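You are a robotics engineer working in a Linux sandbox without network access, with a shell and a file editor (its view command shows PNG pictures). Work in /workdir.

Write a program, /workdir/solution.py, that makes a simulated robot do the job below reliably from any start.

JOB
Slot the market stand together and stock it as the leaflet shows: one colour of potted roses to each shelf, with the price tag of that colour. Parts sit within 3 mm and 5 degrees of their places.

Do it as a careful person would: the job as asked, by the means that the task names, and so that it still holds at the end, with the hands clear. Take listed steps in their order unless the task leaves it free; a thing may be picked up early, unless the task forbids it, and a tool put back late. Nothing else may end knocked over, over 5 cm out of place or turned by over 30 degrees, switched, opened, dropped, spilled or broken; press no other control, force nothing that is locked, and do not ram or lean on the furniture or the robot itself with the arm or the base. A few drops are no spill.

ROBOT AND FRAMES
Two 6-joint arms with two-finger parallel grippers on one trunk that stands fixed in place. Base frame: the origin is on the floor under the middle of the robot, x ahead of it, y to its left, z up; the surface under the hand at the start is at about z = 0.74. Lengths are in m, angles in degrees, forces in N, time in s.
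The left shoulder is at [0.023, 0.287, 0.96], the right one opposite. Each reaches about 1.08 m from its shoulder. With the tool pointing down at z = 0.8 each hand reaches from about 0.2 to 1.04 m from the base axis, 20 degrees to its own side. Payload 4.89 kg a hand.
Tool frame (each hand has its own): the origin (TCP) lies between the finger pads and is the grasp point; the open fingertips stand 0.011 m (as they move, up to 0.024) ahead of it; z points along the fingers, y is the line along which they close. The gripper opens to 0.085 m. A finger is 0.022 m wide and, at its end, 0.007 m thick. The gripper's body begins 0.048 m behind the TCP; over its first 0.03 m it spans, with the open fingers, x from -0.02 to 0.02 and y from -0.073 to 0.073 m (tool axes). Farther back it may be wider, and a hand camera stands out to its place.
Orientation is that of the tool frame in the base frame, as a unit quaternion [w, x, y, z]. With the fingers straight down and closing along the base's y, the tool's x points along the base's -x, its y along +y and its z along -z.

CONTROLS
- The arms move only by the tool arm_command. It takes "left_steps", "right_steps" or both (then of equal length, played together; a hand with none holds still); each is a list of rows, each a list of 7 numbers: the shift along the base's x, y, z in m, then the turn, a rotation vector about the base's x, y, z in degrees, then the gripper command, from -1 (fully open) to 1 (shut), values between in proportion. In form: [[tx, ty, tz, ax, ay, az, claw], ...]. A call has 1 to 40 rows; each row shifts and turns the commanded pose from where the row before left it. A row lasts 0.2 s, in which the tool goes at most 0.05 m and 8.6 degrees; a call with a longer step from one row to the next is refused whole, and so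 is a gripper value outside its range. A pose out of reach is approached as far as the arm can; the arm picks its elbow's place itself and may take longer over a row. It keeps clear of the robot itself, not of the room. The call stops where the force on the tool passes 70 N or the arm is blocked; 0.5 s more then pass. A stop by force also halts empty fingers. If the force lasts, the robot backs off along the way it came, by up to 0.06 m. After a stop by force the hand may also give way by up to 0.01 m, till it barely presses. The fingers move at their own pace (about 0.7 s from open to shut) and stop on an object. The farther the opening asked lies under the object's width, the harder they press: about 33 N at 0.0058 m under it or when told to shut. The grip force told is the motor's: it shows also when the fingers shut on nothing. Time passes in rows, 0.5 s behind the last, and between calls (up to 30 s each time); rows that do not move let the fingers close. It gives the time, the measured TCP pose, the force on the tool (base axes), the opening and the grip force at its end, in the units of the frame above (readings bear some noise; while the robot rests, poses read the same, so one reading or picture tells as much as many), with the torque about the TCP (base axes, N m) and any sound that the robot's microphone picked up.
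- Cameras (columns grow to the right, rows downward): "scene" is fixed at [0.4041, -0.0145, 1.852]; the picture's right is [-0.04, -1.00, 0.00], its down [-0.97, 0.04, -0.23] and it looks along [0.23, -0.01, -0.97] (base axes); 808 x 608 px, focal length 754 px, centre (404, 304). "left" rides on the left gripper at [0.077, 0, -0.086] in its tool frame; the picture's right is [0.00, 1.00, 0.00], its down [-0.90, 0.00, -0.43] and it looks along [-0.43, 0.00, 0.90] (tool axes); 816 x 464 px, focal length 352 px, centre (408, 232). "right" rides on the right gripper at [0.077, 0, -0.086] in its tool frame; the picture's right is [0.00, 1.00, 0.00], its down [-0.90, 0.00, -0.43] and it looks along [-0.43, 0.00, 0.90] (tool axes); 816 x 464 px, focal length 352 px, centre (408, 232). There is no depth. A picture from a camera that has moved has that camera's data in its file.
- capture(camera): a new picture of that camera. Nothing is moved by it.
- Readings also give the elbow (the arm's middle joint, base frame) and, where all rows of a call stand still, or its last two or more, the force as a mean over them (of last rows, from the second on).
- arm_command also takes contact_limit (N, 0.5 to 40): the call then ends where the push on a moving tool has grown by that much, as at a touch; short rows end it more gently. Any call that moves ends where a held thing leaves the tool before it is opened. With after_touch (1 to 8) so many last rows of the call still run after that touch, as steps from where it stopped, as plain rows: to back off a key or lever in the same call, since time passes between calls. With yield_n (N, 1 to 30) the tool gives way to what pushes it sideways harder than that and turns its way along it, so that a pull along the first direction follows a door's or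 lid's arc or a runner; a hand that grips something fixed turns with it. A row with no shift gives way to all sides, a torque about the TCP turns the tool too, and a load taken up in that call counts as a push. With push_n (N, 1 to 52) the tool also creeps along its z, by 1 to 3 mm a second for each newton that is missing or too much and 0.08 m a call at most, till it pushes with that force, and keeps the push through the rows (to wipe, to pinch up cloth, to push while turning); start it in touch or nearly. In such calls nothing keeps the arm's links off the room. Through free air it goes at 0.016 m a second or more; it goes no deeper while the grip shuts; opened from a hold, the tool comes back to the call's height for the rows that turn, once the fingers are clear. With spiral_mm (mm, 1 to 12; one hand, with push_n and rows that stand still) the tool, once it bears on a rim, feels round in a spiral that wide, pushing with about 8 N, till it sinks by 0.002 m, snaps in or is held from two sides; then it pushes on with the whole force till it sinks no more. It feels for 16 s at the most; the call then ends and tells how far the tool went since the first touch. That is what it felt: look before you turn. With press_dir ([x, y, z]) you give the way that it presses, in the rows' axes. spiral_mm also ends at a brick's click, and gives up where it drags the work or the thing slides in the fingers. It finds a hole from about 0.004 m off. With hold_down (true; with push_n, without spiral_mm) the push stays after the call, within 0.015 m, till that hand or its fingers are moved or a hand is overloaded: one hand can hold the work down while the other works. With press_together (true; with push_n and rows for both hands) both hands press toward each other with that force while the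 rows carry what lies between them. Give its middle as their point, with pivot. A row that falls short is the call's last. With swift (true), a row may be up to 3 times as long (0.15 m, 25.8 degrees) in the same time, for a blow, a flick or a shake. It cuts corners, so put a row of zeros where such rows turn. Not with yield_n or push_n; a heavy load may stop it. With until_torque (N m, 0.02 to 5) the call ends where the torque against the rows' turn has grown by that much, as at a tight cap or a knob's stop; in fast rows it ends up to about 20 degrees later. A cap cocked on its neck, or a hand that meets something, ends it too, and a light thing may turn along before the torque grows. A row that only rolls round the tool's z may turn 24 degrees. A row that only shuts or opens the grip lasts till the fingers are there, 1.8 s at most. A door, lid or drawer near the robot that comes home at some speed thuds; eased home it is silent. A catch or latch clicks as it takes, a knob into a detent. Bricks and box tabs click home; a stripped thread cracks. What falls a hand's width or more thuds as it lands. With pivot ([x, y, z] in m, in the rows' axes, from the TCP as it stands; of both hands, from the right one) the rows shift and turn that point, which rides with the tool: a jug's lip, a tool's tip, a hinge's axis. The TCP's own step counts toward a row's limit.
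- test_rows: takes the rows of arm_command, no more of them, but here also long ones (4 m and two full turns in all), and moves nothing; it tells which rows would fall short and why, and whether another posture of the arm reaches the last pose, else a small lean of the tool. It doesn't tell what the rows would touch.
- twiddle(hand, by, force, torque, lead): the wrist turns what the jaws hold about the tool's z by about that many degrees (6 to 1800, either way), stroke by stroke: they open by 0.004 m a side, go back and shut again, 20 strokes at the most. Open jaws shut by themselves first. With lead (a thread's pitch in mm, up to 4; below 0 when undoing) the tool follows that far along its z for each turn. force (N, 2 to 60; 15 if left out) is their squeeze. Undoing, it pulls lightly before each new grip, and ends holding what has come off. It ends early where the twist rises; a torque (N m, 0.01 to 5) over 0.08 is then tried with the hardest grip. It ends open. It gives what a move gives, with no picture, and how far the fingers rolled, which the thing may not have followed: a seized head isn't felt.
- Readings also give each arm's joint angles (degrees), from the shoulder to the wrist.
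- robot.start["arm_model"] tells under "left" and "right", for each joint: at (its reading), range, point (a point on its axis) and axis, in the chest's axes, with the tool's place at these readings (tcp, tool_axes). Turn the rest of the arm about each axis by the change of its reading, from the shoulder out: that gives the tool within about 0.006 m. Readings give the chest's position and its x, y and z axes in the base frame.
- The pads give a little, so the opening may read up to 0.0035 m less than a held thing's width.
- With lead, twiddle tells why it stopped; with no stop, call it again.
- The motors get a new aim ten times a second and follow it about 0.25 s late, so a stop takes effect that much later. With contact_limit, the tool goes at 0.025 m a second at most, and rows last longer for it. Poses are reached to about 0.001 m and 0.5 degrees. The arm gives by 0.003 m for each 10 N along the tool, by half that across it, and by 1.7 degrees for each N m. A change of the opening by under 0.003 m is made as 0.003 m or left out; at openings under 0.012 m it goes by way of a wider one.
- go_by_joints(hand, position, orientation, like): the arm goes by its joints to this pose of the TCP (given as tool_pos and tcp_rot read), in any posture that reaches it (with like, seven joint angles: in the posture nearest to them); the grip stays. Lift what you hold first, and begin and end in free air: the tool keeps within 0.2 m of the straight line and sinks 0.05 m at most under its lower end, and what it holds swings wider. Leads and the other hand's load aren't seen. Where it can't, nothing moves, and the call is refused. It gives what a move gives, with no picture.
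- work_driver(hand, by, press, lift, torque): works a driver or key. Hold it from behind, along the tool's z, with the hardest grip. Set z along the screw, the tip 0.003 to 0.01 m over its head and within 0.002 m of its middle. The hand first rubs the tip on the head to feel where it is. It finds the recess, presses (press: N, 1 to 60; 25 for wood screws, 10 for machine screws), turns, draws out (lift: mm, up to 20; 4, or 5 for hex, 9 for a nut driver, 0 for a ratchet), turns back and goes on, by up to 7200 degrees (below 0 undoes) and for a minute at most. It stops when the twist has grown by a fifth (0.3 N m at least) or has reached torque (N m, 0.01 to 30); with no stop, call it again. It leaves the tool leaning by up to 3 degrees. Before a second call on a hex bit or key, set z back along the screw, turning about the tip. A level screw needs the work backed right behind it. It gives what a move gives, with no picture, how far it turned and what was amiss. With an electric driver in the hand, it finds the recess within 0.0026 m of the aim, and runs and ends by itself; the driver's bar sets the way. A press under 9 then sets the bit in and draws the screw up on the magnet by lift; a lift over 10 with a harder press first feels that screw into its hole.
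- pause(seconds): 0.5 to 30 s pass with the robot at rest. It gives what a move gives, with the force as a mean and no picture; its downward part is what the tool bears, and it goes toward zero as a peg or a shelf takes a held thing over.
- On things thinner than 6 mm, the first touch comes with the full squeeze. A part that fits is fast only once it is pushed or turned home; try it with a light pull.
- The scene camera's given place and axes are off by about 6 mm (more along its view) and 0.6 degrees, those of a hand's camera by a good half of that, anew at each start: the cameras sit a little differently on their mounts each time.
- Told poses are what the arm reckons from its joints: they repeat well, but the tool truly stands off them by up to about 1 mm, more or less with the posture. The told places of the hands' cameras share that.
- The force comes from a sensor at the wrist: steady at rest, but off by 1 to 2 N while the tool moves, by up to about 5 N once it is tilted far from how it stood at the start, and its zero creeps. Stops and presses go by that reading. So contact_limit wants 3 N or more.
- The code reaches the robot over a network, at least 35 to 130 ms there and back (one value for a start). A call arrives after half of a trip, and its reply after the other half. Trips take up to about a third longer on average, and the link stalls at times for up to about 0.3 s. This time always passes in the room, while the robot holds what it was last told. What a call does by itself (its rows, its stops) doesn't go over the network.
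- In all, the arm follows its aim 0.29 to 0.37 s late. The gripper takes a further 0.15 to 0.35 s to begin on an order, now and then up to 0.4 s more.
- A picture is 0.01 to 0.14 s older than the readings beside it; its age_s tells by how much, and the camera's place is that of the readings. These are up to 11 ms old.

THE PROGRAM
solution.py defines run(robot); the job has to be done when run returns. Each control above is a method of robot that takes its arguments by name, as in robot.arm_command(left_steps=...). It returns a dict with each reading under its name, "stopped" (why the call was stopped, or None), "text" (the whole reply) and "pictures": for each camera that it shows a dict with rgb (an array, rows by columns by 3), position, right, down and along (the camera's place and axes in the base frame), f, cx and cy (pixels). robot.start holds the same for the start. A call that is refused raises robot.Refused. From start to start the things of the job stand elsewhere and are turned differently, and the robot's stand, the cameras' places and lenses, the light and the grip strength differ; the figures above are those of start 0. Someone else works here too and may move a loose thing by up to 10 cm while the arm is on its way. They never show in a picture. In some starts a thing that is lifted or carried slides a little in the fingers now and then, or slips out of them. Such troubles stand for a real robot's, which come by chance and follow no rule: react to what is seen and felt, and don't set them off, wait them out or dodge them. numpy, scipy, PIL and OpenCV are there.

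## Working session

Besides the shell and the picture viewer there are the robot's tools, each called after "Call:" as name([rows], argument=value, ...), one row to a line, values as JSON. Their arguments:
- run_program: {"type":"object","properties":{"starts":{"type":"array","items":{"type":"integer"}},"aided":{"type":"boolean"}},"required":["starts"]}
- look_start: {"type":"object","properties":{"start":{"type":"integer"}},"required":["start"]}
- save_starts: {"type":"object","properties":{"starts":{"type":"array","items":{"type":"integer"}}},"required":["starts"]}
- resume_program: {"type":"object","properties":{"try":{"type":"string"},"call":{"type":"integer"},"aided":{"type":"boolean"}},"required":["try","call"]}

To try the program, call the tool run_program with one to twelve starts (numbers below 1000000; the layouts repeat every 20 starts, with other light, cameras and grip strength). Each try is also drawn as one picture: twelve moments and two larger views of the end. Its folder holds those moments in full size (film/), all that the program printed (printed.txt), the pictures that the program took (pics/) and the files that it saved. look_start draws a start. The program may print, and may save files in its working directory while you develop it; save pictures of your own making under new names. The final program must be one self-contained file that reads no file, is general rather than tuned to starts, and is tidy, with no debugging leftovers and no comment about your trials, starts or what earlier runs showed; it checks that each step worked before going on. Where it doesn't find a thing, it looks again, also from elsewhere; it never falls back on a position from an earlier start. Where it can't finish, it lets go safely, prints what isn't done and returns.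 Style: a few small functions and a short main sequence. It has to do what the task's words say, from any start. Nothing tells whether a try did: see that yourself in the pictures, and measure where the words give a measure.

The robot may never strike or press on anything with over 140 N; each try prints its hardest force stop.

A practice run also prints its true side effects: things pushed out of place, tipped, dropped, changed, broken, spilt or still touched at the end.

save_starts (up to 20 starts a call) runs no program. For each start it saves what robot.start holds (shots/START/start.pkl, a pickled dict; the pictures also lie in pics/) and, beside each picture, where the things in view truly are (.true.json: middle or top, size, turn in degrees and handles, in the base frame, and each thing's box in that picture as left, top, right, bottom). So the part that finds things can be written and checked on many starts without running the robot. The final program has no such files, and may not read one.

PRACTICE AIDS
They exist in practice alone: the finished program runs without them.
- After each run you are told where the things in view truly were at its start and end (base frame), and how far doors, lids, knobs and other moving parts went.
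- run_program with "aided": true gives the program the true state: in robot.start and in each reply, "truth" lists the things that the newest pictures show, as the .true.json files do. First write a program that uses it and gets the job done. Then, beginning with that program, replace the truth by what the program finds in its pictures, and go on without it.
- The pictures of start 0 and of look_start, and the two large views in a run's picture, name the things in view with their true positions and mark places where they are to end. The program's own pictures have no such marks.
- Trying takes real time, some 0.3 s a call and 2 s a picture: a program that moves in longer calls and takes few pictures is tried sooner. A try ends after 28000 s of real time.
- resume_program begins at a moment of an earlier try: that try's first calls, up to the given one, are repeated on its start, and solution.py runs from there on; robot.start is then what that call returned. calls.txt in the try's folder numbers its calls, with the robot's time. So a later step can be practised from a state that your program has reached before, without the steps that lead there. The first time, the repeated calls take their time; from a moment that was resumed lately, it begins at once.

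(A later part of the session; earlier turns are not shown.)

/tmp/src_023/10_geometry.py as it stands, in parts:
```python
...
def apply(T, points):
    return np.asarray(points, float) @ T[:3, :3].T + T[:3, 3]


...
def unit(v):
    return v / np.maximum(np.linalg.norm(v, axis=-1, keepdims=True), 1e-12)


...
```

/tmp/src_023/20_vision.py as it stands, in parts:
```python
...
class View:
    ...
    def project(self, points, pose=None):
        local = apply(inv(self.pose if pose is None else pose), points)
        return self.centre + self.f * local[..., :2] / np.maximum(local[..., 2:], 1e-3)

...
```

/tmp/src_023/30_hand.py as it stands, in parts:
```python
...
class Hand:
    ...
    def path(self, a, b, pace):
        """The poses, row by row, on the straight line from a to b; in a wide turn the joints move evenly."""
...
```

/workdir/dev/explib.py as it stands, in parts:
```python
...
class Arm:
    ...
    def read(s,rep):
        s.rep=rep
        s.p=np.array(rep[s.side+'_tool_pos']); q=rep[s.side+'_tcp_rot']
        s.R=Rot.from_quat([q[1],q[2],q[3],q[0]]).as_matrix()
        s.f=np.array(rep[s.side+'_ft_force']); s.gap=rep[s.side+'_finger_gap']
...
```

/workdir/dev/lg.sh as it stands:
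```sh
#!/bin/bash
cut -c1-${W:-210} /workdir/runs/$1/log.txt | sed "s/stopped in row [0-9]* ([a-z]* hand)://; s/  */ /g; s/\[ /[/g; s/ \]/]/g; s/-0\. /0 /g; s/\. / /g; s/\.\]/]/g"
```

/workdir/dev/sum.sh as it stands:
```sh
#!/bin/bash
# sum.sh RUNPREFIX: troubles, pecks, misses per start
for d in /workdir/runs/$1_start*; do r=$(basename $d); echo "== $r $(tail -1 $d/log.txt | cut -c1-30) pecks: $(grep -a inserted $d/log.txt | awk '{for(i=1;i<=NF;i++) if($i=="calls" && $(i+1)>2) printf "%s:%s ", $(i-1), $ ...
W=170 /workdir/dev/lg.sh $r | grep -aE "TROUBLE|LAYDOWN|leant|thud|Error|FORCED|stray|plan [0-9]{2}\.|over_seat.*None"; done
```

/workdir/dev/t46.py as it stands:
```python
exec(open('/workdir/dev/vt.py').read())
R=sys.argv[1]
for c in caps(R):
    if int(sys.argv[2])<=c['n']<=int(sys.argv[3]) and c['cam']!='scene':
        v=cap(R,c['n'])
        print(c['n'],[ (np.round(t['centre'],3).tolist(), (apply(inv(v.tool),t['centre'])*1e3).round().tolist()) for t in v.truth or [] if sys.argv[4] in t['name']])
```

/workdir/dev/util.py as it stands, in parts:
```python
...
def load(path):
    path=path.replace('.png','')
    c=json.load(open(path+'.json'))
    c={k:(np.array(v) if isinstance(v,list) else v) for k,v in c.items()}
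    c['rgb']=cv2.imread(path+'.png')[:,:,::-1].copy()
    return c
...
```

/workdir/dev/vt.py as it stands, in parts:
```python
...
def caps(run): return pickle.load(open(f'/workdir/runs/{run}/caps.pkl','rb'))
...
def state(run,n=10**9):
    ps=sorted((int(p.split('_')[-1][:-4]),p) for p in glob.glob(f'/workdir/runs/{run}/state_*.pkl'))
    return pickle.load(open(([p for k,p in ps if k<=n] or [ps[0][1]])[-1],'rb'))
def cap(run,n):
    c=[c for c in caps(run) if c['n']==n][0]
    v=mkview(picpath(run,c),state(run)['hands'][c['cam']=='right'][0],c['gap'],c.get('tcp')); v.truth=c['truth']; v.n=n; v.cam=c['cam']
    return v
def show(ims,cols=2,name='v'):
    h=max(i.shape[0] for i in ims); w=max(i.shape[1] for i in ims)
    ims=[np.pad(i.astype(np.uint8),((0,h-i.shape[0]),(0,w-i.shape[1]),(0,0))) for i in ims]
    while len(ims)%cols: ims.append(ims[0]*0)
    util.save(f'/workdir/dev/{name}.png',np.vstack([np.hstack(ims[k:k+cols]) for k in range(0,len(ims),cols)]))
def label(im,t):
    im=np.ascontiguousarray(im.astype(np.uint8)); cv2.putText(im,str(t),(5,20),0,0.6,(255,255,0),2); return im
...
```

Call:
run_program(starts=[76,66,51,41,82,84,85,93,94,95,97,98], aided=true)

```text
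start 76: the program ran to its end; ended at 614 s after 315 calls; force stops 0; side effects: none; picture: runs/023_start76/film.png
truly, at the start (base frame, m): stand foot middle [0.719, -0.082, 0.749], turned -99.0 degrees; stepped side middle [0.695, -0.465, 0.837], turned -86.0 degrees; stepped side middle [0.698, -0.51, 0.837], turned -86.0 degrees; stand shelf middle [0.689, 0.346, 0.773], turned -4.0 degrees; potted rose middle [0.643, -0.355, 0.782], turned -86.0 degrees; potted rose middle [0.556, -0.418, 0.782], turned 30.0 degrees; potted rose middle [0.83, -0.496, 0.782], turned -120.0 degrees; price tag middle [0.792, -0.35, 0.767], turned -86.0 degrees; stand shelf middle [0.684, 0.273, 0.773], turned -4.0 degrees; potted rose middle [0.547, -0.476, 0.782], turned 143.0 degrees; potted rose middle [0.564, -0.309, 0.782], turned -68.0 degrees; potted rose middle [0.71, -0.35, 0.782], turned -86.0 degrees; price tag middle [0.796, -0.412, 0.767], turned -86.0 degrees; stand shelf middle [0.679, 0.2, 0.773], turned -4.0 degrees; potted rose middle [0.638, -0.293, 0.782], turned -86.0 degrees; potted rose middle [0.575, -0.36, 0.782], turned -86.0 degrees
truly, at the end (base frame, m): stand foot middle [0.719, -0.082, 0.749], turned -99.0 degrees; stepped side middle [0.738, 0.027, 0.837], turned -99.0 degrees; stepped side middle [0.704, -0.191, 0.837], turned -99.0 degrees; stand shelf middle [0.659, -0.072, 0.787], turned -99.0 degrees; potted rose middle [0.654, -0.104, 0.796], turned -77.0 degrees; potted rose middle [0.662, -0.052, 0.796], turned 24.0 degrees; potted rose middle [0.67, 0.001, 0.796], turned -133.0 degrees; price tag middle [0.646, -0.149, 0.799], turned -99.0 degrees; stand shelf middle [0.757, -0.088, 0.859], turned -99.0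 degrees; potted rose middle [0.719, -0.007, 0.832], turned 170.0 degrees; potted rose middle [0.711, -0.059, 0.832], turned -77.0 degrees; potted rose middle [0.703, -0.112, 0.832], turned -94.0 degrees; price tag middle [0.696, -0.157, 0.835], turned -99.0 degrees; stand shelf middle [0.708, -0.08, 0.823], turned -99.0 degrees; potted rose middle [0.752, -0.12, 0.868], turned -94.0 degrees; potted rose middle [0.768, -0.015, 0.868], turned -43.0 degrees

start 66: the program ran to its end; ended at 644 s after 356 calls; force stops 0; side effects: none; picture: runs/023_start66/film.png
truly, at the start (base frame, m): stand foot middle [0.672, -0.022, 0.749], turned -84.0 degrees; stepped side middle [0.635, -0.404, 0.837], turned -85.0 degrees; stepped side middle [0.639, -0.449, 0.837], turned -85.0 degrees; stand shelf middle [0.615, 0.404, 0.773], turned 5.0 degrees; potted rose middle [0.514, -0.448, 0.782], turned -77.0 degrees; potted rose middle [0.586, -0.285, 0.782], turned 90.0 degrees; potted rose middle [0.769, -0.417, 0.782], turned 116.0 degrees; price tag middle [0.729, -0.287, 0.767], turned -85.0 degrees; stand shelf middle [0.621, 0.331, 0.773], turned 5.0 degrees; potted rose middle [0.509, -0.398, 0.782], turned -80.0 degrees; potted rose middle [0.642, -0.228, 0.782], turned -85.0 degrees; potted rose middle [0.648, -0.29, 0.782], turned -85.0 degrees; price tag middle [0.734, -0.349, 0.767], turned -85.0 degrees; stand shelf middle [0.627, 0.259, 0.773], turned 5.0 degrees; potted rose middle [0.574, -0.234, 0.782], turned -85.0 degrees; potted rose middle [0.477, -0.273, 0.782], turned 178.0 degrees
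truly, at the end (base frame, m): stand foot middle [0.673, -0.022, 0.749], turned -84.0 degrees; stepped side middle [0.685, -0.131, 0.837], turned -84.0 degrees; stepped side middle [0.663, 0.087, 0.837], turned -84.0 degrees; stand shelf middle [0.611, -0.029, 0.787], turned -84.0 degrees; potted rose middle [0.608, -0.008, 0.796], turned -73.0 degrees; potted rose middle [0.603, 0.045, 0.796], turned 52.0 degrees; potted rose middle [0.614, -0.061, 0.796], turned 124.0 degrees; price tag middle [0.618, -0.106, 0.799], turned -85.0 degrees; stand shelf middle [0.711, -0.018, 0.859], turned -84.0 degrees; potted rose middle [0.654, 0.051, 0.832], turned -38.0 degrees; potted rose middle [0.659, -0.002, 0.832], turned -77.0 degrees; potted rose middle [0.664, -0.055, 0.832], turned -75.0 degrees; price tag middle [0.669, -0.101, 0.835], turned -84.0 degrees; stand shelf middle [0.661, -0.023, 0.823], turned -84.0 degrees; potted rose middle [0.703, 0.056, 0.868], turned -51.0 degrees; potted rose middle [0.714, -0.05, 0.868], turned -178.0 degrees
yellow rose: it is not where it was

start 51: the program ran to its end; ended at 746 s after 358 calls; force stops 0; side effects: none; picture: runs/023_start51/film.png
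truly, at the start (base frame, m): stand foot middle [0.767, -0.121, 0.749], turned -92.0 degrees; stepped side middle [0.76, -0.49, 0.837], turned -88.0 degrees; stepped side middle [0.761, -0.535, 0.837], turned -88.0 degrees; stand shelf middle [0.712, 0.307, 0.773], turned 5.0 degrees; potted rose middle [0.697, -0.368, 0.782], turned 56.0 degrees; potted rose middle [0.642, -0.319, 0.782], turned -88.0 degrees; potted rose middle [0.619, -0.522, 0.782], turned -50.0 degrees; price tag middle [0.861, -0.38, 0.767], turned -88.0 degrees; stand shelf middle [0.718, 0.235, 0.773], turned 5.0 degrees; potted rose middle [0.793, -0.392, 0.782], turned -143.0 degrees; potted rose middle [0.778, -0.315, 0.782], turned -88.0 degrees; potted rose middle [0.566, -0.335, 0.756], turned 95.0 degrees; price tag middle [0.863, -0.442, 0.767], turned -88.0 degrees; stand shelf middle [0.724, 0.162, 0.773], turned 5.0 degrees; potted rose middle [0.71, -0.317, 0.782], turned -88.0 degrees; potted rose middle [0.632, -0.396, 0.782], turned 6.0 degrees
truly, at the end (base frame, m): stand foot middle [0.767, -0.121, 0.749], turned -91.0 degrees; stepped side middle [0.771, -0.011, 0.837], turned -91.0 degrees; stepped side middle [0.766, -0.231, 0.837], turned -91.0 degrees; stand shelf middle [0.705, -0.119, 0.787], turned -91.0 degrees; potted rose middle [0.705, -0.151, 0.796], turned 55.0 degrees; potted rose middle [0.707, -0.045, 0.796], turned -89.0 degrees; potted rose middle [0.706, -0.098, 0.796], turned -55.0 degrees; price tag middle [0.703, -0.197, 0.799], turned -91.0 degrees; stand shelf middle [0.805, -0.121, 0.859], turned -91.0 degrees; potted rose middle [0.754, -0.152, 0.832], turned -147.0 degrees; potted rose middle [0.755, -0.1, 0.832], turned -35.0 degrees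; potted rose middle [0.756, -0.046, 0.832], turned -140.0 degrees; price tag middle [0.753, -0.198, 0.835], turned -91.0 degrees; stand shelf middle [0.755, -0.12, 0.823], turned -91.0 degrees; potted rose middle [0.806, -0.048, 0.868], turned -125.0 degrees; potted rose middle [0.803, -0.154, 0.868], turned 8.0 degrees
side: it slipped out of the fingers
side: it slipped out of the fingers

start 41: the program ran to its end; ended at 692 s after 342 calls; force stops 0; side effects: none; picture: runs/023_start41/film.png
truly, at the start (base frame, m): stand foot middle [0.746, 0.061, 0.749], turned -172.0 degrees; stepped side middle [0.767, -0.357, 0.837], turned -86.0 degrees; stepped side middle [0.771, -0.402, 0.837], turned -86.0 degrees; stand shelf middle [0.725, 0.435, 0.773], turned 2.0 degrees; potted rose middle [0.714, -0.248, 0.782], turned -86.0 degrees; potted rose middle [0.773, -0.305, 0.782], turned -63.0 degrees; potted rose middle [0.898, -0.397, 0.782], turned 49.0 degrees; price tag middle [0.863, -0.242, 0.767], turned -86.0 degrees; stand shelf middle [0.728, 0.362, 0.773], turned 2.0 degrees; potted rose middle [0.71, -0.197, 0.782], turned -18.0 degrees; potted rose middle [0.763, -0.188, 0.782], turned -169.0 degrees; potted rose middle [0.63, -0.375, 0.782], turned 70.0 degrees; price tag middle [0.868, -0.304, 0.767], turned -86.0 degrees; stand shelf middle [0.731, 0.289, 0.773], turned 2.0 degrees; potted rose middle [0.652, -0.176, 0.782], turned -55.0 degrees; potted rose middle [0.617, -0.254, 0.782], turned -118.0 degrees
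truly, at the end (base frame, m): stand foot middle [0.746, 0.06, 0.749], turned -172.0 degrees; stepped side middle [0.855, 0.077, 0.837], turned 8.0 degrees; stepped side middle [0.637, 0.045, 0.837], turned 8.0 degrees; stand shelf middle [0.756, -0.001, 0.787], turned 8.0 degrees; potted rose middle [0.787, 0.003, 0.796], turned -71.0 degrees; potted rose middle [0.734, -0.004, 0.796], turned -53.0 degrees; potted rose middle [0.683, -0.012, 0.796], turned 42.0 degrees; price tag middle [0.833, 0.01, 0.799], turned 8.0 degrees; stand shelf middle [0.741, 0.098, 0.859], turned 8.0 degrees; potted rose middle [0.674, 0.038, 0.832], turned -3.0 degrees; potted rose middle [0.728, 0.045, 0.832], turned -124.0 degrees; potted rose middle [0.779, 0.053, 0.832], turned 79.0 degrees; price tag middle [0.825, 0.06, 0.835], turned 8.0 degrees; stand shelf middle [0.748, 0.048, 0.823], turned 8.0 degrees; potted rose middle [0.719, 0.095, 0.868], turned -66.0 degrees; potted rose middle [0.772, 0.102, 0.868], turned -117.0 degrees
yellow rose: it is not where it was

start 82: the program ran to its end; ended at 615 s after 301 calls; force stops 0; side effects: none; picture: runs/023_start82/film.png
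truly, at the start (base frame, m): stand foot middle [0.693, 0.082, 0.749], turned -11.0 degrees; stepped side middle [0.711, -0.291, 0.837], turned -86.0 degrees; stepped side middle [0.714, -0.336, 0.837], turned -86.0 degrees; stand shelf middle [0.676, 0.478, 0.773], turned 2.0 degrees; potted rose middle [0.658, -0.181, 0.782], turned -86.0 degrees; potted rose middle [0.51, -0.333, 0.756], turned 89.0 degrees; potted rose middle [0.993, -0.285, 0.764], turned -19.0 degrees; price tag middle [0.807, -0.176, 0.767], turned -86.0 degrees; stand shelf middle [0.678, 0.405, 0.773], turned 2.0 degrees; potted rose middle [0.561, -0.257, 0.782], turned -1.0 degrees; potted rose middle [0.581, -0.13, 0.782], turned 173.0 degrees; potted rose middle [0.709, -0.125, 0.782], turned -158.0 degrees; price tag middle [0.811, -0.238, 0.767], turned -86.0 degrees; stand shelf middle [0.681, 0.332, 0.773], turned 2.0 degrees; potted rose middle [0.653, -0.119, 0.782], turned -86.0 degrees; potted rose middle [0.59, -0.186, 0.782], turned -86.0 degrees
truly, at the end (base frame, m): stand foot middle [0.693, 0.082, 0.749], turned -11.0 degrees; stepped side middle [0.801, 0.062, 0.837], turned -11.0 degrees; stepped side middle [0.585, 0.103, 0.837], turned -11.0 degrees; stand shelf middle [0.681, 0.021, 0.787], turned -11.0 degrees; potted rose middle [0.713, 0.015, 0.796], turned -79.0 degrees; potted rose middle [0.608, 0.035, 0.796], turned 23.0 degrees; potted rose middle [0.661, 0.025, 0.796], turned 2.0 degrees; price tag middle [0.758, 0.007, 0.799], turned -11.0 degrees; stand shelf middle [0.7, 0.119, 0.859], turned -11.0 degrees; potted rose middle [0.618, 0.084, 0.832], turned 5.0 degrees; potted rose middle [0.669, 0.074, 0.832], turned -179.0 degrees; potted rose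 middle [0.722, 0.064, 0.832], turned -152.0 degrees; price tag middle [0.767, 0.055, 0.835], turned -11.0 degrees; stand shelf middle [0.691, 0.07, 0.823], turned -11.0 degrees; potted rose middle [0.627, 0.133, 0.868], turned -63.0 degrees; potted rose middle [0.731, 0.113, 0.868], turned -79.0 degrees

start 84: the program ran to its end; ended at 636 s after 327 calls; force stops 0; side effects: none; picture: runs/023_start84/film.png
truly, at the start (base frame, m): stand foot middle [0.644, -0.039, 0.749], turned 5.0 degrees; stepped side middle [0.654, -0.453, 0.837], turned -87.0 degrees; stepped side middle [0.657, -0.498, 0.837], turned -87.0 degrees; stand shelf middle [0.614, 0.327, 0.773], turned 0.0 degrees; potted rose middle [0.623, -0.409, 0.782], turned 63.0 degrees; potted rose middle [0.459, -0.331, 0.756], turned -87.0 degrees; potted rose middle [0.69, -0.371, 0.782], turned -7.0 degrees; price tag middle [0.752, -0.339, 0.767], turned -87.0 degrees; stand shelf middle [0.614, 0.254, 0.773], turned 0.0 degrees; potted rose middle [0.543, -0.286, 0.782], turned 55.0 degrees; potted rose middle [0.667, -0.277, 0.782], turned -87.0 degrees; potted rose middle [0.521, -0.448, 0.782], turned 143.0 degrees; price tag middle [0.756, -0.401, 0.767], turned -87.0 degrees; stand shelf middle [0.615, 0.181, 0.773], turned 0.0 degrees; potted rose middle [0.599, -0.281, 0.782], turned -87.0 degrees; potted rose middle [0.598, -0.351, 0.782], turned 36.0 degrees
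truly, at the end (base frame, m): stand foot middle [0.644, -0.039, 0.749], turned 5.0 degrees; stepped side middle [0.534, -0.047, 0.837], turned 5.0 degrees; stepped side middle [0.754, -0.029, 0.837], turned 5.0 degrees; stand shelf middle [0.645, -0.051, 0.823], turned 5.0 degrees; potted rose middle [0.681, -0.098, 0.796], turned 66.0 degrees; potted rose middle [0.575, -0.107, 0.796], turned -74.0 degrees; potted rose middle [0.628, -0.102, 0.796], turned -6.0 degrees; price tag middle [0.727, -0.095, 0.799], turned 4.0 degrees; stand shelf middle [0.641, -0.001, 0.859], turned 5.0 degrees; potted rose middle [0.624, -0.052, 0.832], turned 61.0 degrees; potted rose middle [0.677, -0.048, 0.832], turned -81.0 degrees; potted rose middle [0.572, -0.057, 0.832], turned 151.0 degrees; price tag middle [0.723, -0.044, 0.835], turned 5.0 degrees; stand shelf middle [0.649, -0.101, 0.787], turned 5.0 degrees; potted rose middle [0.568, -0.007, 0.868], turned -119.0 degrees; potted rose middle [0.673, 0.002, 0.868], turned 39.0 degrees

start 85: the program ran to its end; ended at 705 s after 359 calls; force stops 0; side effects: none; picture: runs/023_start85/film.png
truly, at the start (base frame, m): stand foot middle [0.702, -0.032, 0.749], turned -91.0 degrees; stepped side middle [0.667, -0.384, 0.837], turned -91.0 degrees; stepped side middle [0.666, -0.429, 0.837], turned -91.0 degrees; stand shelf middle [0.683, 0.384, 0.773], turned -4.0 degrees; potted rose middle [0.796, -0.406, 0.782], turned 55.0 degrees; potted rose middle [0.557, -0.207, 0.782], turned -91.0 degrees; potted rose middle [0.691, -0.333, 0.782], turned -91.0 degrees; price tag middle [0.773, -0.277, 0.767], turned -91.0 degrees; stand shelf middle [0.678, 0.311, 0.773], turned -4.0 degrees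; potted rose middle [0.521, -0.342, 0.782], turned 76.0 degrees; potted rose middle [0.693, -0.209, 0.782], turned -91.0 degrees; potted rose middle [0.692, -0.271, 0.782], turned -91.0 degrees; price tag middle [0.772, -0.339, 0.767], turned -91.0 degrees; stand shelf middle [0.673, 0.238, 0.773], turned -4.0 degrees; potted rose middle [0.542, -0.426, 0.782], turned 70.0 degrees; potted rose middle [0.556, -0.269, 0.782], turned -91.0 degrees
truly, at the end (base frame, m): stand foot middle [0.702, -0.033, 0.749], turned -91.0 degrees; stepped side middle [0.705, 0.077, 0.837], turned -91.0 degrees; stepped side middle [0.701, -0.143, 0.837], turned -91.0 degrees; stand shelf middle [0.69, -0.033, 0.823], turned -91.0 degrees; potted rose middle [0.641, 0.042, 0.796], turned 55.0 degrees; potted rose middle [0.64, -0.064, 0.796], turned -93.0 degrees; potted rose middle [0.641, -0.011, 0.796], turned -100.0 degrees; price tag middle [0.639, -0.11, 0.799], turned -91.0 degrees; stand shelf middle [0.64, -0.032, 0.787], turned -91.0 degrees; potted rose middle [0.691, -0.012, 0.832], turned 78.0 degrees; potted rose middle [0.692, 0.041, 0.832], turned -147.0 degrees; potted rose middle [0.69, -0.065, 0.832], turned -92.0 degrees; price tag middle [0.689, -0.111, 0.835], turned -91.0 degrees; stand shelf middle [0.74, -0.033, 0.859], turned -91.0 degrees; potted rose middle [0.741, 0.04, 0.868], turned 70.0 degrees; potted rose middle [0.74, -0.012, 0.868], turned -102.0 degrees
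shelf: it slipped out of the fingers
red rose: it is not where it was

start 93: the program ran to its end; ended at 628 s after 307 calls; force stops 0; side effects: none; picture: runs/023_start93/film.png
truly, at the start (base frame, m): stand foot middle [0.715, -0.125, 0.749], turned -90.0 degrees; stepped side middle [0.689, -0.491, 0.837], turned -82.0 degrees; stepped side middle [0.696, -0.535, 0.837], turned -82.0 degrees; stand shelf middle [0.663, 0.275, 0.773], turned 6.0 degrees; potted rose middle [0.597, -0.67, 0.756], turned -172.0 degrees; potted rose middle [0.552, -0.334, 0.782], turned -82.0 degrees; potted rose middle [0.698, -0.453, 0.782], turned -162.0 degrees; price tag middle [0.776, -0.368, 0.767], turned -82.0 degrees; stand shelf middle [0.67, 0.203, 0.773], turned 6.0 degrees; potted rose middle [0.552, -0.505, 0.782], turned 166.0 degrees; potted rose middle [0.696, -0.384, 0.782], turned -5.0 degrees; potted rose middle [0.835, -0.494, 0.782], turned -34.0 degrees; price tag middle [0.785, -0.43, 0.767], turned -82.0 degrees; stand shelf middle [0.678, 0.13, 0.773], turned 6.0 degrees; potted rose middle [0.606, -0.347, 0.782], turned -160.0 degrees; potted rose middle [0.561, -0.395, 0.782], turned -82.0 degrees
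truly, at the end (base frame, m): stand foot middle [0.715, -0.125, 0.749], turned -90.0 degrees; stepped side middle [0.716, -0.235, 0.837], turned -90.0 degrees; stepped side middle [0.716, -0.015, 0.837], turned -90.0 degrees; stand shelf middle [0.653, -0.125, 0.787], turned -90.0 degrees; potted rose middle [0.653, -0.051, 0.796], turned 84.0 degrees; potted rose middle [0.654, -0.157, 0.796], turned -79.0 degrees; potted rose middle [0.653, -0.104, 0.796], turned -164.0 degrees; price tag middle [0.654, -0.203, 0.799], turned -90.0 degrees; stand shelf middle [0.753, -0.125, 0.859], turned -90.0 degrees; potted rose middle [0.703, -0.051, 0.832], turned 169.0 degrees; potted rose middle [0.704, -0.157, 0.832], turned -7.0 degrees; potted rose middle [0.703, -0.104, 0.832], turned -34.0 degrees; price tag middle [0.703, -0.203, 0.835], turned -90.0 degrees; stand shelf middle [0.703, -0.125, 0.823], turned -90.0 degrees; potted rose middle [0.754, -0.157, 0.868], turned -161.0 degrees; potted rose middle [0.753, -0.05, 0.868], turned -62.0 degrees

start 94: the program ran to its end; ended at 598 s after 305 calls; force stops 0; side effects: none; picture: runs/023_start94/film.png
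truly, at the start (base frame, m): stand foot middle [0.722, -0.038, 0.749], turned -90.0 degrees; stepped side middle [0.675, -0.4, 0.837], turned -85.0 degrees; stepped side middle [0.679, -0.444, 0.837], turned -85.0 degrees; stand shelf middle [0.667, 0.382, 0.773], turned 4.0 degrees; potted rose middle [0.534, -0.225, 0.782], turned -24.0 degrees; potted rose middle [0.537, -0.428, 0.782], turned -56.0 degrees; potted rose middle [0.694, -0.347, 0.782], turned -85.0 degrees; price tag middle [0.77, -0.284, 0.767], turned -85.0 degrees; stand shelf middle [0.672, 0.309, 0.773], turned 4.0 degrees; potted rose middle [0.558, -0.358, 0.782], turned -85.0 degrees; potted rose middle [0.71, -0.212, 0.782], turned -85.0 degrees; potted rose middle [0.673, -0.295, 0.782], turned -128.0 degrees; price tag middle [0.775, -0.345, 0.767], turned -85.0 degrees; stand shelf middle [0.677, 0.237, 0.773], turned 4.0 degrees; potted rose middle [0.604, -0.265, 0.782], turned 165.0 degrees; potted rose middle [0.554, -0.296, 0.782], turned -85.0 degrees
truly, at the end (base frame, m): stand foot middle [0.722, -0.038, 0.749], turned -90.0 degrees; stepped side middle [0.722, 0.072, 0.837], turned -90.0 degrees; stepped side middle [0.724, -0.148, 0.837], turned -90.0 degrees; stand shelf middle [0.76, -0.038, 0.859], turned -90.0 degrees; potted rose middle [0.661, -0.017, 0.796], turned -23.0 degrees; potted rose middle [0.661, 0.036, 0.796], turned -56.0 degrees; potted rose middle [0.661, -0.07, 0.796], turned -67.0 degrees; price tag middle [0.661, -0.116, 0.799], turned -90.0 degrees; stand shelf middle [0.66, -0.038, 0.787], turned -90.0 degrees; potted rose middle [0.71, -0.07, 0.832], turned -84.0 degrees; potted rose middle [0.71, 0.036, 0.832], turned -141.0 degrees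; potted rose middle [0.71, -0.018, 0.832], turned -109.0 degrees; price tag middle [0.711, -0.116, 0.835], turned -90.0 degrees; stand shelf middle [0.71, -0.038, 0.823], turned -90.0 degrees; potted rose middle [0.761, -0.07, 0.868], turned 169.0 degrees; potted rose middle [0.76, 0.036, 0.868], turned -84.0 degrees

start 95: the program ran to its end; ended at 678 s after 347 calls; force stops 0; side effects: none; picture: runs/023_start95/film.png
truly, at the start (base frame, m): stand foot middle [0.691, -0.029, 0.749], turned -92.0 degrees; stepped side middle [0.715, -0.392, 0.837], turned -85.0 degrees; stepped side middle [0.719, -0.437, 0.837], turned -85.0 degrees; stand shelf middle [0.659, 0.381, 0.773], turned 8.0 degrees; potted rose middle [0.894, -0.556, 0.756], turned -7.0 degrees; potted rose middle [0.559, -0.219, 0.782], turned 129.0 degrees; potted rose middle [0.653, -0.302, 0.782], turned 95.0 degrees; price tag middle [0.81, -0.276, 0.767], turned -85.0 degrees; stand shelf middle [0.669, 0.309, 0.773], turned 8.0 degrees; potted rose middle [0.573, -0.4, 0.782], turned -130.0 degrees; potted rose middle [0.731, -0.283, 0.782], turned -177.0 degrees; potted rose middle [0.739, -0.333, 0.782], turned 169.0 degrees; price tag middle [0.815, -0.338, 0.767], turned -85.0 degrees; stand shelf middle [0.679, 0.236, 0.773], turned 8.0 degrees; potted rose middle [0.657, -0.221, 0.782], turned -85.0 degrees; potted rose middle [0.559, -0.292, 0.782], turned -156.0 degrees
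truly, at the end (base frame, m): stand foot middle [0.692, -0.029, 0.749], turned -92.0 degrees; stepped side middle [0.696, 0.081, 0.837], turned -92.0 degrees; stepped side middle [0.689, -0.139, 0.837], turned -92.0 degrees; stand shelf middle [0.629, -0.027, 0.787], turned -92.0 degrees; potted rose middle [0.632, 0.047, 0.796], turned -6.0 degrees; potted rose middle [0.629, -0.058, 0.796], turned 124.0 degrees; potted rose middle [0.63, -0.006, 0.796], turned 95.0 degrees; price tag middle [0.627, -0.105, 0.799], turned -92.0 degrees; stand shelf middle [0.679, -0.028, 0.823], turned -92.0 degrees; potted rose middle [0.679, -0.06, 0.832], turned -131.0 degrees; potted rose middle [0.681, -0.007, 0.832], turned -146.0 degrees; potted rose middle [0.682, 0.045, 0.832], turned 167.0 degrees; price tag middle [0.677, -0.106, 0.835], turned -92.0 degrees; stand shelf middle [0.729, -0.03, 0.859], turned -92.0 degrees; potted rose middle [0.731, 0.044, 0.868], turned -126.0 degrees; potted rose middle [0.728, -0.061, 0.868], turned -157.0 degrees
purple tag: it does not sit in its place

start 97: the program ran to its end; ended at 648 s after 330 calls; force stops 0; side effects: none; picture: runs/023_start97/film.png
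truly, at the start (base frame, m): stand foot middle [0.651, -0.012, 0.749], turned -87.0 degrees; stepped side middle [0.651, -0.393, 0.837], turned -86.0 degrees; stepped side middle [0.655, -0.438, 0.837], turned -86.0 degrees; stand shelf middle [0.634, 0.389, 0.773], turned -3.0 degrees; potted rose middle [0.545, -0.28, 0.782], turned -60.0 degrees; potted rose middle [0.525, -0.228, 0.782], turned -86.0 degrees; potted rose middle [0.662, -0.268, 0.782], turned 96.0 degrees; price tag middle [0.747, -0.278, 0.767], turned -86.0 degrees; stand shelf middle [0.631, 0.316, 0.773], turned -3.0 degrees; potted rose middle [0.504, -0.353, 0.782], turned 100.0 degrees; potted rose middle [0.661, -0.217, 0.782], turned -86.0 degrees; potted rose middle [0.607, -0.335, 0.782], turned 150.0 degrees; price tag middle [0.751, -0.339, 0.767], turned -86.0 degrees; stand shelf middle [0.628, 0.243, 0.773], turned -3.0 degrees; potted rose middle [0.593, -0.222, 0.782], turned -86.0 degrees; potted rose middle [0.795, -0.548, 0.756], turned -171.0 degrees
truly, at the end (base frame, m): stand foot middle [0.651, -0.012, 0.749], turned -87.0 degrees; stepped side middle [0.658, -0.122, 0.837], turned -87.0 degrees; stepped side middle [0.645, 0.098, 0.837], turned -87.0 degrees; stand shelf middle [0.589, -0.016, 0.787], turned -87.0 degrees; potted rose middle [0.585, 0.059, 0.796], turned -54.0 degrees; potted rose middle [0.588, 0.005, 0.796], turned -64.0 degrees; potted rose middle [0.591, -0.048, 0.796], turned 100.0 degrees; price tag middle [0.594, -0.094, 0.799], turned -87.0 degrees; stand shelf middle [0.639, -0.012, 0.823], turned -87.0 degrees; potted rose middle [0.638, 0.009, 0.832], turned 105.0 degrees; potted rose middle [0.635, 0.062, 0.832], turned -137.0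 degrees; potted rose middle [0.642, -0.044, 0.832], turned 150.0 degrees; price tag middle [0.643, -0.09, 0.835], turned -87.0 degrees; stand shelf middle [0.689, -0.01, 0.859], turned -87.0 degrees; potted rose middle [0.687, 0.011, 0.868], turned -75.0 degrees; potted rose middle [0.685, 0.065, 0.868], turned 59.0 degrees
purple rose: it is not where it was

start 98: the program ran to its end; ended at 674 s after 306 calls; force stops 0; side effects: none; picture: runs/023_start98/film.png
truly, at the start (base frame, m): stand foot middle [0.765, -0.125, 0.749], turned -90.0 degrees; stepped side middle [0.739, -0.475, 0.837], turned -91.0 degrees; stepped side middle [0.738, -0.52, 0.837], turned -91.0 degrees; stand shelf middle [0.732, 0.269, 0.773], turned -3.0 degrees; potted rose middle [0.707, -0.352, 0.782], turned -171.0 degrees; potted rose middle [0.594, -0.421, 0.782], turned -66.0 degrees; potted rose middle [0.763, -0.425, 0.782], turned -91.0 degrees; price tag middle [0.845, -0.37, 0.767], turned -91.0 degrees; stand shelf middle [0.729, 0.197, 0.773], turned -3.0 degrees; potted rose middle [0.764, -0.378, 0.782], turned 78.0 degrees; potted rose middle [0.784, -0.314, 0.782], turned -55.0 degrees; potted rose middle [0.7, -0.289, 0.782], turned 88.0 degrees; price tag middle [0.844, -0.432, 0.767], turned -91.0 degrees; stand shelf middle [0.725, 0.124, 0.773], turned -3.0 degrees; potted rose middle [0.923, -0.553, 0.756], turned 86.0 degrees; potted rose middle [0.629, -0.36, 0.782], turned -91.0 degrees
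truly, at the end (base frame, m): stand foot middle [0.765, -0.125, 0.749], turned -90.0 degrees; stepped side middle [0.766, -0.015, 0.837], turned -90.0 degrees; stepped side middle [0.766, -0.235, 0.837], turned -90.0 degrees; stand shelf middle [0.753, -0.125, 0.823], turned -90.0 degrees; potted rose middle [0.703, -0.157, 0.796], turned -169.0 degrees; potted rose middle [0.704, -0.104, 0.796], turned -65.0 degrees; potted rose middle [0.704, -0.051, 0.796], turned -91.0 degrees; price tag middle [0.703, -0.203, 0.799], turned -90.0 degrees; stand shelf middle [0.803, -0.125, 0.859], turned -90.0 degrees; potted rose middle [0.754, -0.05, 0.832], turned 25.0 degrees; potted rose middle [0.753, -0.157, 0.832], turned -10.0 degrees; potted rose middle [0.753, -0.104, 0.832], turned 34.0 degrees; price tag middle [0.753, -0.203, 0.835], turned -90.0 degrees; stand shelf middle [0.703, -0.125, 0.787], turned -90.0 degrees; potted rose middle [0.802, -0.051, 0.868], turned 154.0 degrees; potted rose middle [0.803, -0.156, 0.868], turned -91.0 degrees
```

```bash
cd /workdir; dev/sum.sh 023 | cut -c1-150; grep -ah -B2 " gauge" runs/023_*/log.txt | grep -a "gauge\|TOUCH" | sed 's/  */ /g' | awk '{printf "%s | ", $0} NR%2==0{print ""}' | cut -c1-150; grep -ah MEM runs/023_*/log.txt | tr '\n' ' '; ls runs/023_start76 runs/023_start76/film
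```

```text
== 023_start41 [342 692] END pecks: shelf:4 shelf:6 shelf:3 rose:3 tag:3 rose:3 rose:4 tag:11 tag:11  maxmiss:  1.9 2.0
[36 78] stray yellow rose [886 -422 778]
[114 255] TROUBLE in insert it does not go in None
[309 614] TROUBLE in pick it is not where it was [898 -399 782]
== 023_start51 [358 746] END pecks: shelf:3 sign:6 rose:4 tag:4 tag:4 rose:4 tag:3 tag:4  maxmiss:  1.0 1.1
[34 74] stray red rose [553 -322 778]
[64 134] TROUBLE in send it slipped out of the fingers [757 -511 934]
[79 177] LAYDOWN [768 -62 761 -92] tilt 90
[89 202] LAYDOWN [759 -491 758 -88] tilt 0
[100 227] TROUBLE in send it slipped out of the fingers [760 -486 934]
[195 425] plan 10.8 right at [859 -318 758 -88] grasp [0 -10 40 24 -24 88] tool [849 -318 798 1 -30 2]
[199 436] LAYDOWN [710 -537 758 2] tilt 0
== 023_start66 [356 644] END pecks: shelf:3 shelf:3 tag:3 rose:4 tag:9 tag:3 rose:3  maxmiss:  1.2 1.6
[36 75] stray purple rose [490 -291 778]
[46 93] stray yellow rose [529 -468 778]
[297 539] TROUBLE in insert it does not go in None
[308 554] TROUBLE in pick it is not where it was [585 -285 782]
== 023_start76 [315 614] END pecks: shelf:3 shelf:3 sign:7 tag:13 tag:4 rose:3 rose:3 tag:3 rose:4  maxmiss:  1.1 1.2
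[36 76] stray red rose [554 -483 778]
[46 94] stray yellow rose [844 -497 778]
== 023_start82 [301 615] END pecks: side:3 shelf:3 shelf:3 sign:4 tag:3 tag:4 tag:3 rose:4  maxmiss:  0.9 1.2
[36 76] stray yellow rose [1010 -284 778]
[44 92] stray yellow rose [510 -321 778]
== 023_start84 [327 636] END pecks: side:3 shelf:3 sign:4 tag:4 rose:3 tag:4 tag:17 rose:3  maxmiss:  1.2 1.6
[36 77] stray red rose [516 -461 778]
[46 96] stray yellow rose [438 -329 778]
[297 568] LAYDOWN [521 -449 758 -72] tilt 0
== 023_start85 [359 705] END pecks: side:7 shelf:4 tag:4 tag:4 rose:3 tag:3 tag:16 rose:3  maxmiss:  1.1 1.2
[36 76] stray purple rose [556 -434 778]
[46 96] stray yellow rose [814 -411 778]
[97 197] TROUBLE in send it slipped out of the fingers [676 292 967]
[175 369] LAYDOWN [614 -428 758 -1] tilt 0
[249 503] TROUBLE in pick it is not where it was [520 -342 782]
== 023_start93 [307 628] END pecks: rose:4 tag:5 tag:3 tag:3 tag:3 rose:3  maxmiss:  0.9 1.0
[34 75] stray red rose [550 -511 778]
[44 95] stray yellow rose [589 -661 778]
[146 314] plan 24.0 right at [767 -308 758 98] grasp [0 -10 40 24 -24 88] tool [756 -309 798 2 -30 8]
[150 325] LAYDOWN [744 -528 758 8] tilt 0
== 023_start94 [305 598] END pecks: shelf:3 shelf:4 sign:3 rose:3 tag:3 tag:3 tag:7 tag:3  maxmiss:  1.3 1.3
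[36 73] stray yellow rose [535 -428 778]
[143 295] plan 17.4 right at [765 -221 758 -85] grasp [0 -10 40 24 -24 88] tool [754 -222 798 1 -30 5]
[147 306] LAYDOWN [628 -448 758 4] tilt 0
== 023_start95 [347 678] END pecks: shelf:8 sign:3 tag:3 tag:4 tag:3 rose:4 tag:3 rose:3 rose:4 tag:3  maxmiss:  1.1 1.1
[42 81] stray yellow rose [885 -526 778]
[158 319] TROUBLE in insert it has shifted in the fingers None
[163 326] TROUBLE in insert it has shifted in the fingers None
[172 338] over_seat purple tag None
[172 338] TROUBLE in check it does not sit in its place [727 -108 876]
[183 358] over_seat purple tag None
[183 358] plan 11.3 left at [727 -108 863 -91] grasp [0 -10 40 24 -24 88] tool [687 -107 874 -88 1 155]
[187 370] LAYDOWN [668 -441 758 5] tilt 0
== 023_start97 [330 648] END pecks: side:4 shelf:3 shelf:4 shelf:3 tag:3 rose:4 rose:3 tag:7 rose:4 rose:4 tag:4 rose:4  maxmiss:  1.5 1.6
[36 76] stray purple rose [784 -539 778]
[48 94] stray purple rose [514 -424 778]
[146 307] TROUBLE in pick it is not where it was [593 -223 782]
== 023_start98 [306 674] END pecks: shelf:4 rose:4 tag:3 tag:3 tag:3 tag:3  maxmiss:  1.1 1.1
[32 70] stray purple rose [940 -543 778]
[142 310] LAYDOWN [687 -520 758 -1] tilt 0
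[178 405] LAYDOWN [704 -440 774 50] tilt 90
[52 117] r 23 CL4 [645.5 74.6 874.6] F [-0.1 -0.5 0.8] gap 6.1 TOUCH | [53 118] gauge [ 0. 0. 0. -0. -0. 0.] | 
[67 153] r 40 CL4 [839.5 95.6 872.9] F [-0.4 -1.1 1.2] gap 6.1 TOUCH | [68 154] gauge [ 0. 0. 0. -0. 0. -0.] | 
[52 114] r 23 CL4 [799.3 -23. 875. ] F [-0.4 0. 1.7] gap 5.9 TOUCH | [53 115] gauge [ 0. 0. 0. -0. -0. -0.] | 
[119 264] r 23 CL4 [ 793.6 -221. 874.9] F [-0.5 -0.1 1.5] gap 5.9 TOUCH | [120 265] gauge [ 0. 0. 0. -0. -0. -0.] | 
[64 134] r 23 CL4 [690.6 78.9 874.6] F [-0.5 -0.1 1.1] gap 6.0 TOUCH | [65 136] gauge [ 0. 0. 0. -0. -0. -0.] | 
[79 163] r 23 CL4 [ 711.3 -117.4 874.3] F [-0.6 0.3 1.3] gap 6.0 TOUCH | [80 164] gauge [ 0. 0. 0. 0. 0. -0.] | 
[62 130] r 23 CL4 [762.6 11.6 874.2] F [0.4 0. 0.3] gap 5.9 TOUCH | [63 131] gauge [ 0. 0. 0. -0. 0. 0.] | 
[77 158] r 23 CL4 [ 732.9 -184.8 874.5] F [0.6 0.2 0.1] gap 5.9 TOUCH | [78 159] gauge [ 0. 0. 0. -0. 0. 0.] | 
[62 137] r 23 CL4 [601.4 128.5 874. ] F [-0.3 -0.3 0.2] gap 5.9 TOUCH | [63 138] gauge [ 0. 0. 0. -0. -0. -0.] | 
[77 168] r 23 CL4 [795. 87.8 873.2] F [-0.5 -0.4 0.7] gap 5.9 TOUCH | [78 170] gauge [ 0. 0. 0. 0. -0. -0.] | 
[64 135] r 23 CL4 [543.2 -17.3 874.7] F [ 0. -0.1 1.7] gap 6.0 TOUCH | [65 136] gauge [0. 0. 0. 0. 0. 0.] | 
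[79 166] r 23 CL4 [741. -1.4 874.4] F [-0.1 -0.1 1.1] gap 6.0 TOUCH | [80 168] gauge [ 0. 0. 0. 0. -0. -0.] | 
[64 135] r 23 CL4 [733. 64.9 874.3] F [ 0.7 -0.8 -0.1] gap 6.1 TOUCH | [65 136] gauge [ 0. 0. 0. 0. -0. 0.] | 
[79 164] r 23 CL4 [ 728.9 -132.6 874.8] F [ 0.4 -1. 0.8] gap 6.1 TOUCH | [80 165] gauge [ 0. 0. 0. -0. -0. -0.] | 
[60 134] r 23 CL4 [743.7 -26.3 874.8] F [-0.5 0.1 1.4] gap 6.0 TOUCH | [61 136] gauge [ 0. 0. 0. -0. 0. 0.] | 
[75 163] r 23 CL4 [ 743.7 -224.4 874.9] F [ 0. -0.1 -0.2] gap 6.0 TOUCH | [76 164] gauge [ 0. 0. 0. -0. -0. -0.] | 
[54 111] r 23 CL4 [750.5 61.9 874.3] F [-0.2 -0.2 0.8] gap 6.1 TOUCH | [55 112] gauge [ 0. 0. 0. -0. -0. 0.] | 
[69 139] r 23 CL4 [ 751.5 -136.4 874.2] F [-0.5 0.1 0.3] gap 6.1 TOUCH | [70 140] gauge [ 0. 0. 0. 0. -0. 0.] | 
[56 110] r 23 CL4 [723.9 69.6 874.5] F [-0.2 0.9 0.5] gap 6.0 TOUCH | [57 111] gauge [ 0. 0. 0. -0. 0. -0.] | 
[71 138] r 23 CL4 [ 717.8 -128.4 873.9] F [0. 0.4 2. ] gap 6.0 TOUCH | [72 139] gauge [ 0. 0. 0. -0. 0. 0.] | 
[66 136] r 23 CL4 [674.8 89.8 874.8] F [-0.3 0.1 1.3] gap 6.1 TOUCH | [67 137] gauge [ 0. 0. 0. -0. 0. 0.] | 
[83 168] r 23 CL4 [ 686.2 -108.7 875.1] F [ 0. -0.1 0. ] gap 6.1 TOUCH | [84 169] gauge [ 0. 0. 0. -0. -0. 0.] | 
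[50 110] r 23 CL4 [793.2 -26. 874.4] F [0.1 0. 0.4] gap 5.9 TOUCH | [51 111] gauge [ 0. 0. 0. -0. -0. -0.] | 
[65 140] r 23 CL4 [ 794.8 -224. 874.7] F [ 0.4 0.7 -0.1] gap 5.9 TOUCH | [66 141] gauge [ 0. 0. 0. -0. 0. 0.] | 
[44 96] MEM 258 [44 94] MEM 255 [56 115] MEM 260 [54 110] MEM 261 [54 115] MEM 259 [56 115] MEM 258 [56 115] MEM 258 [52 113] MEM 255 [46 92] MEM 258 [48 90] MEM 261 [58 115] MEM 259 [42 89] MEM 251 runs/023_start76:
calls.txt
caps.pkl
film
film.png
log.txt
pics
printed.txt
solution.py
state_110.pkl
state_123.pkl
state_140.pkl
state_153.pkl
state_176.pkl
state_188.pkl
state_200.pkl
state_212.pkl
state_226.pkl
state_239.pkl
state_252.pkl
state_264.pkl
state_277.pkl
state_291.pkl
state_303.pkl
state_54.pkl
state_69.pkl
state_84.pkl
state_97.pkl

runs/023_start76/film:
00_0s.png
01_23s.png
02_53s.png
03_91s.png
04_123s.png
05_158s.png
06_202s.png
07_264s.png
08_327s.png
09_409s.png
10_507s.png
11_614s.png
```

```bash
cd /workdir; cat > dev/ends.py <<'E'
"""ends.py NNN: the stand in the last pictures of each start"""
exec(open('/workdir/dev/vt.py').read())
import re
ims=[]
for d in sorted(glob.glob(f'/workdir/runs/{sys.argv[1]}_start*')):
    R=os.path.basename(d); st=state(R)['stand']
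    vs=[cap(R,c['n']) for c in caps(R)[-5:] if c['cam']!='scene']
    front=lambda v:unit(v.eye-apply(st,(0,0,.08)))@(st[:3,:3]@unit(np.array([0,-1,1.])))
    v=max(vs,key=front); p=v.project(apply(st,list(itertools.product((-.13,.13),(-.1,.1),(0,.19)))))
    a=np.maximum(p.min(0),0).astype(int); b=p.max(0).astype(int); im=v.rgb[a[1]:b[1],a[0]:b[0]]
    s=min(480/im.shape[1],380/im.shape[0]); ims.append(label(cv2.resize(im,None,fx=s,fy=s),R))
show(ims,4)
E
python3 dev/ends.py 023; python3 dev/t46.py 023_start66 300 309 rose | cut -c1-400 | grep -o "^[0-9]*\|\[0\.[0-9]*, -0\.[23][0-9]*, 0.7[0-9]*\]" | tr '\n' ' '
```

```text
302 [0.586, -0.285, 0.782] 306 [0.586, -0.285, 0.782] 308 [0.532, -0.363, 0.782] 
```

View /workdir/dev/v.png

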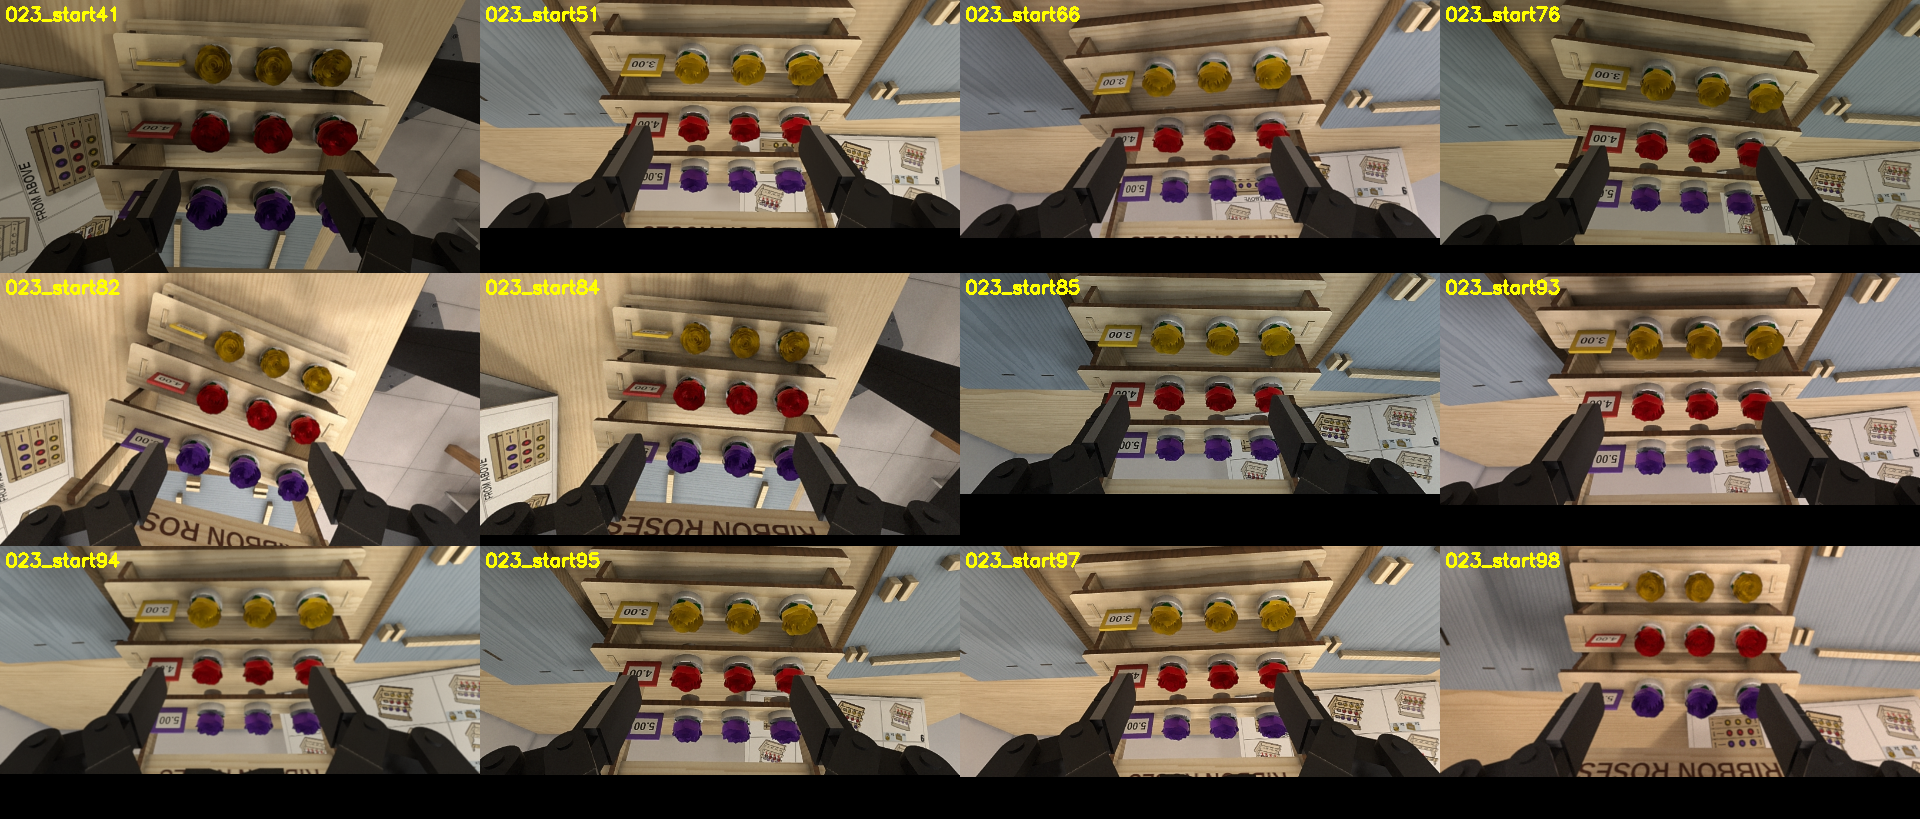

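Call:
look_start(start=1)

```text
clock: 0.0
left_tool_pos: [0.5384, 0.1568, 1.0351]
left_tcp_rot: [0.0, 0.0, 1.0, 0.0]
left_ft_force: [0.0, 0.0, 0.0]
left_moment: [0.0, 0.0, 0.0]
left_finger_gap: 0.0851
left_finger_force: 0.0
left_joint angles: [14.6, 6.9, 0.0, 98.6, 105.5, 90.0, 14.6]
left_elbow: [0.1079, 0.4, 1.382]
right_tool_pos: [0.6629, -0.4037, 0.9998]
right_tcp_rot: [0.0, 0.0, 1.0, 0.0]
right_ft_force: [0.0, 0.0, 0.0]
right_moment: [0.0, 0.0, 0.0]
right_finger_gap: 0.0851
right_finger_force: 0.0
right_joint angles: [-11.3, 16.0, 0.0, 92.8, 108.9, 90.0, -11.3]
right_elbow: [0.1761, -0.4363, 1.368]
chest position: [-0.0001, 0.0, 0.9599]
chest axes: [[1.0, 0.0, 0.0], [0.0, 1.0, 0.0], [0.0, 0.0, 1.0]]
pictures: runs/024_start1/pics/000_scene.png, runs/024_start1/pics/000_right.png, runs/024_start1/pics/000_left.png
```

```bash
cd /workdir; ls pics | head -30; ls pics | wc -l; python3 - <<'E'
import json
t=json.load(open('/workdir/shots/1/pics/000_scene.true.json'))
print({k:v for k,v in t.items() if k!='things'}); print(t['things'][0]); print(set(x['name'] for x in t['things']))
E
```

```text
0
{'time_s': 0.0}
{'name': 'stand foot', 'centre': [0.746, 0.061, 0.749], 'size': [0.256, 0.196, 0.018], 'yaw': -172.0, 'tilt': 0, 'foot_top_z': [0.74, 0.758], 'box': [305, 233, 490, 393]}
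{'potted rose', 'stepped side', 'price tag', 'stand foot', 'stand shelf'}
```

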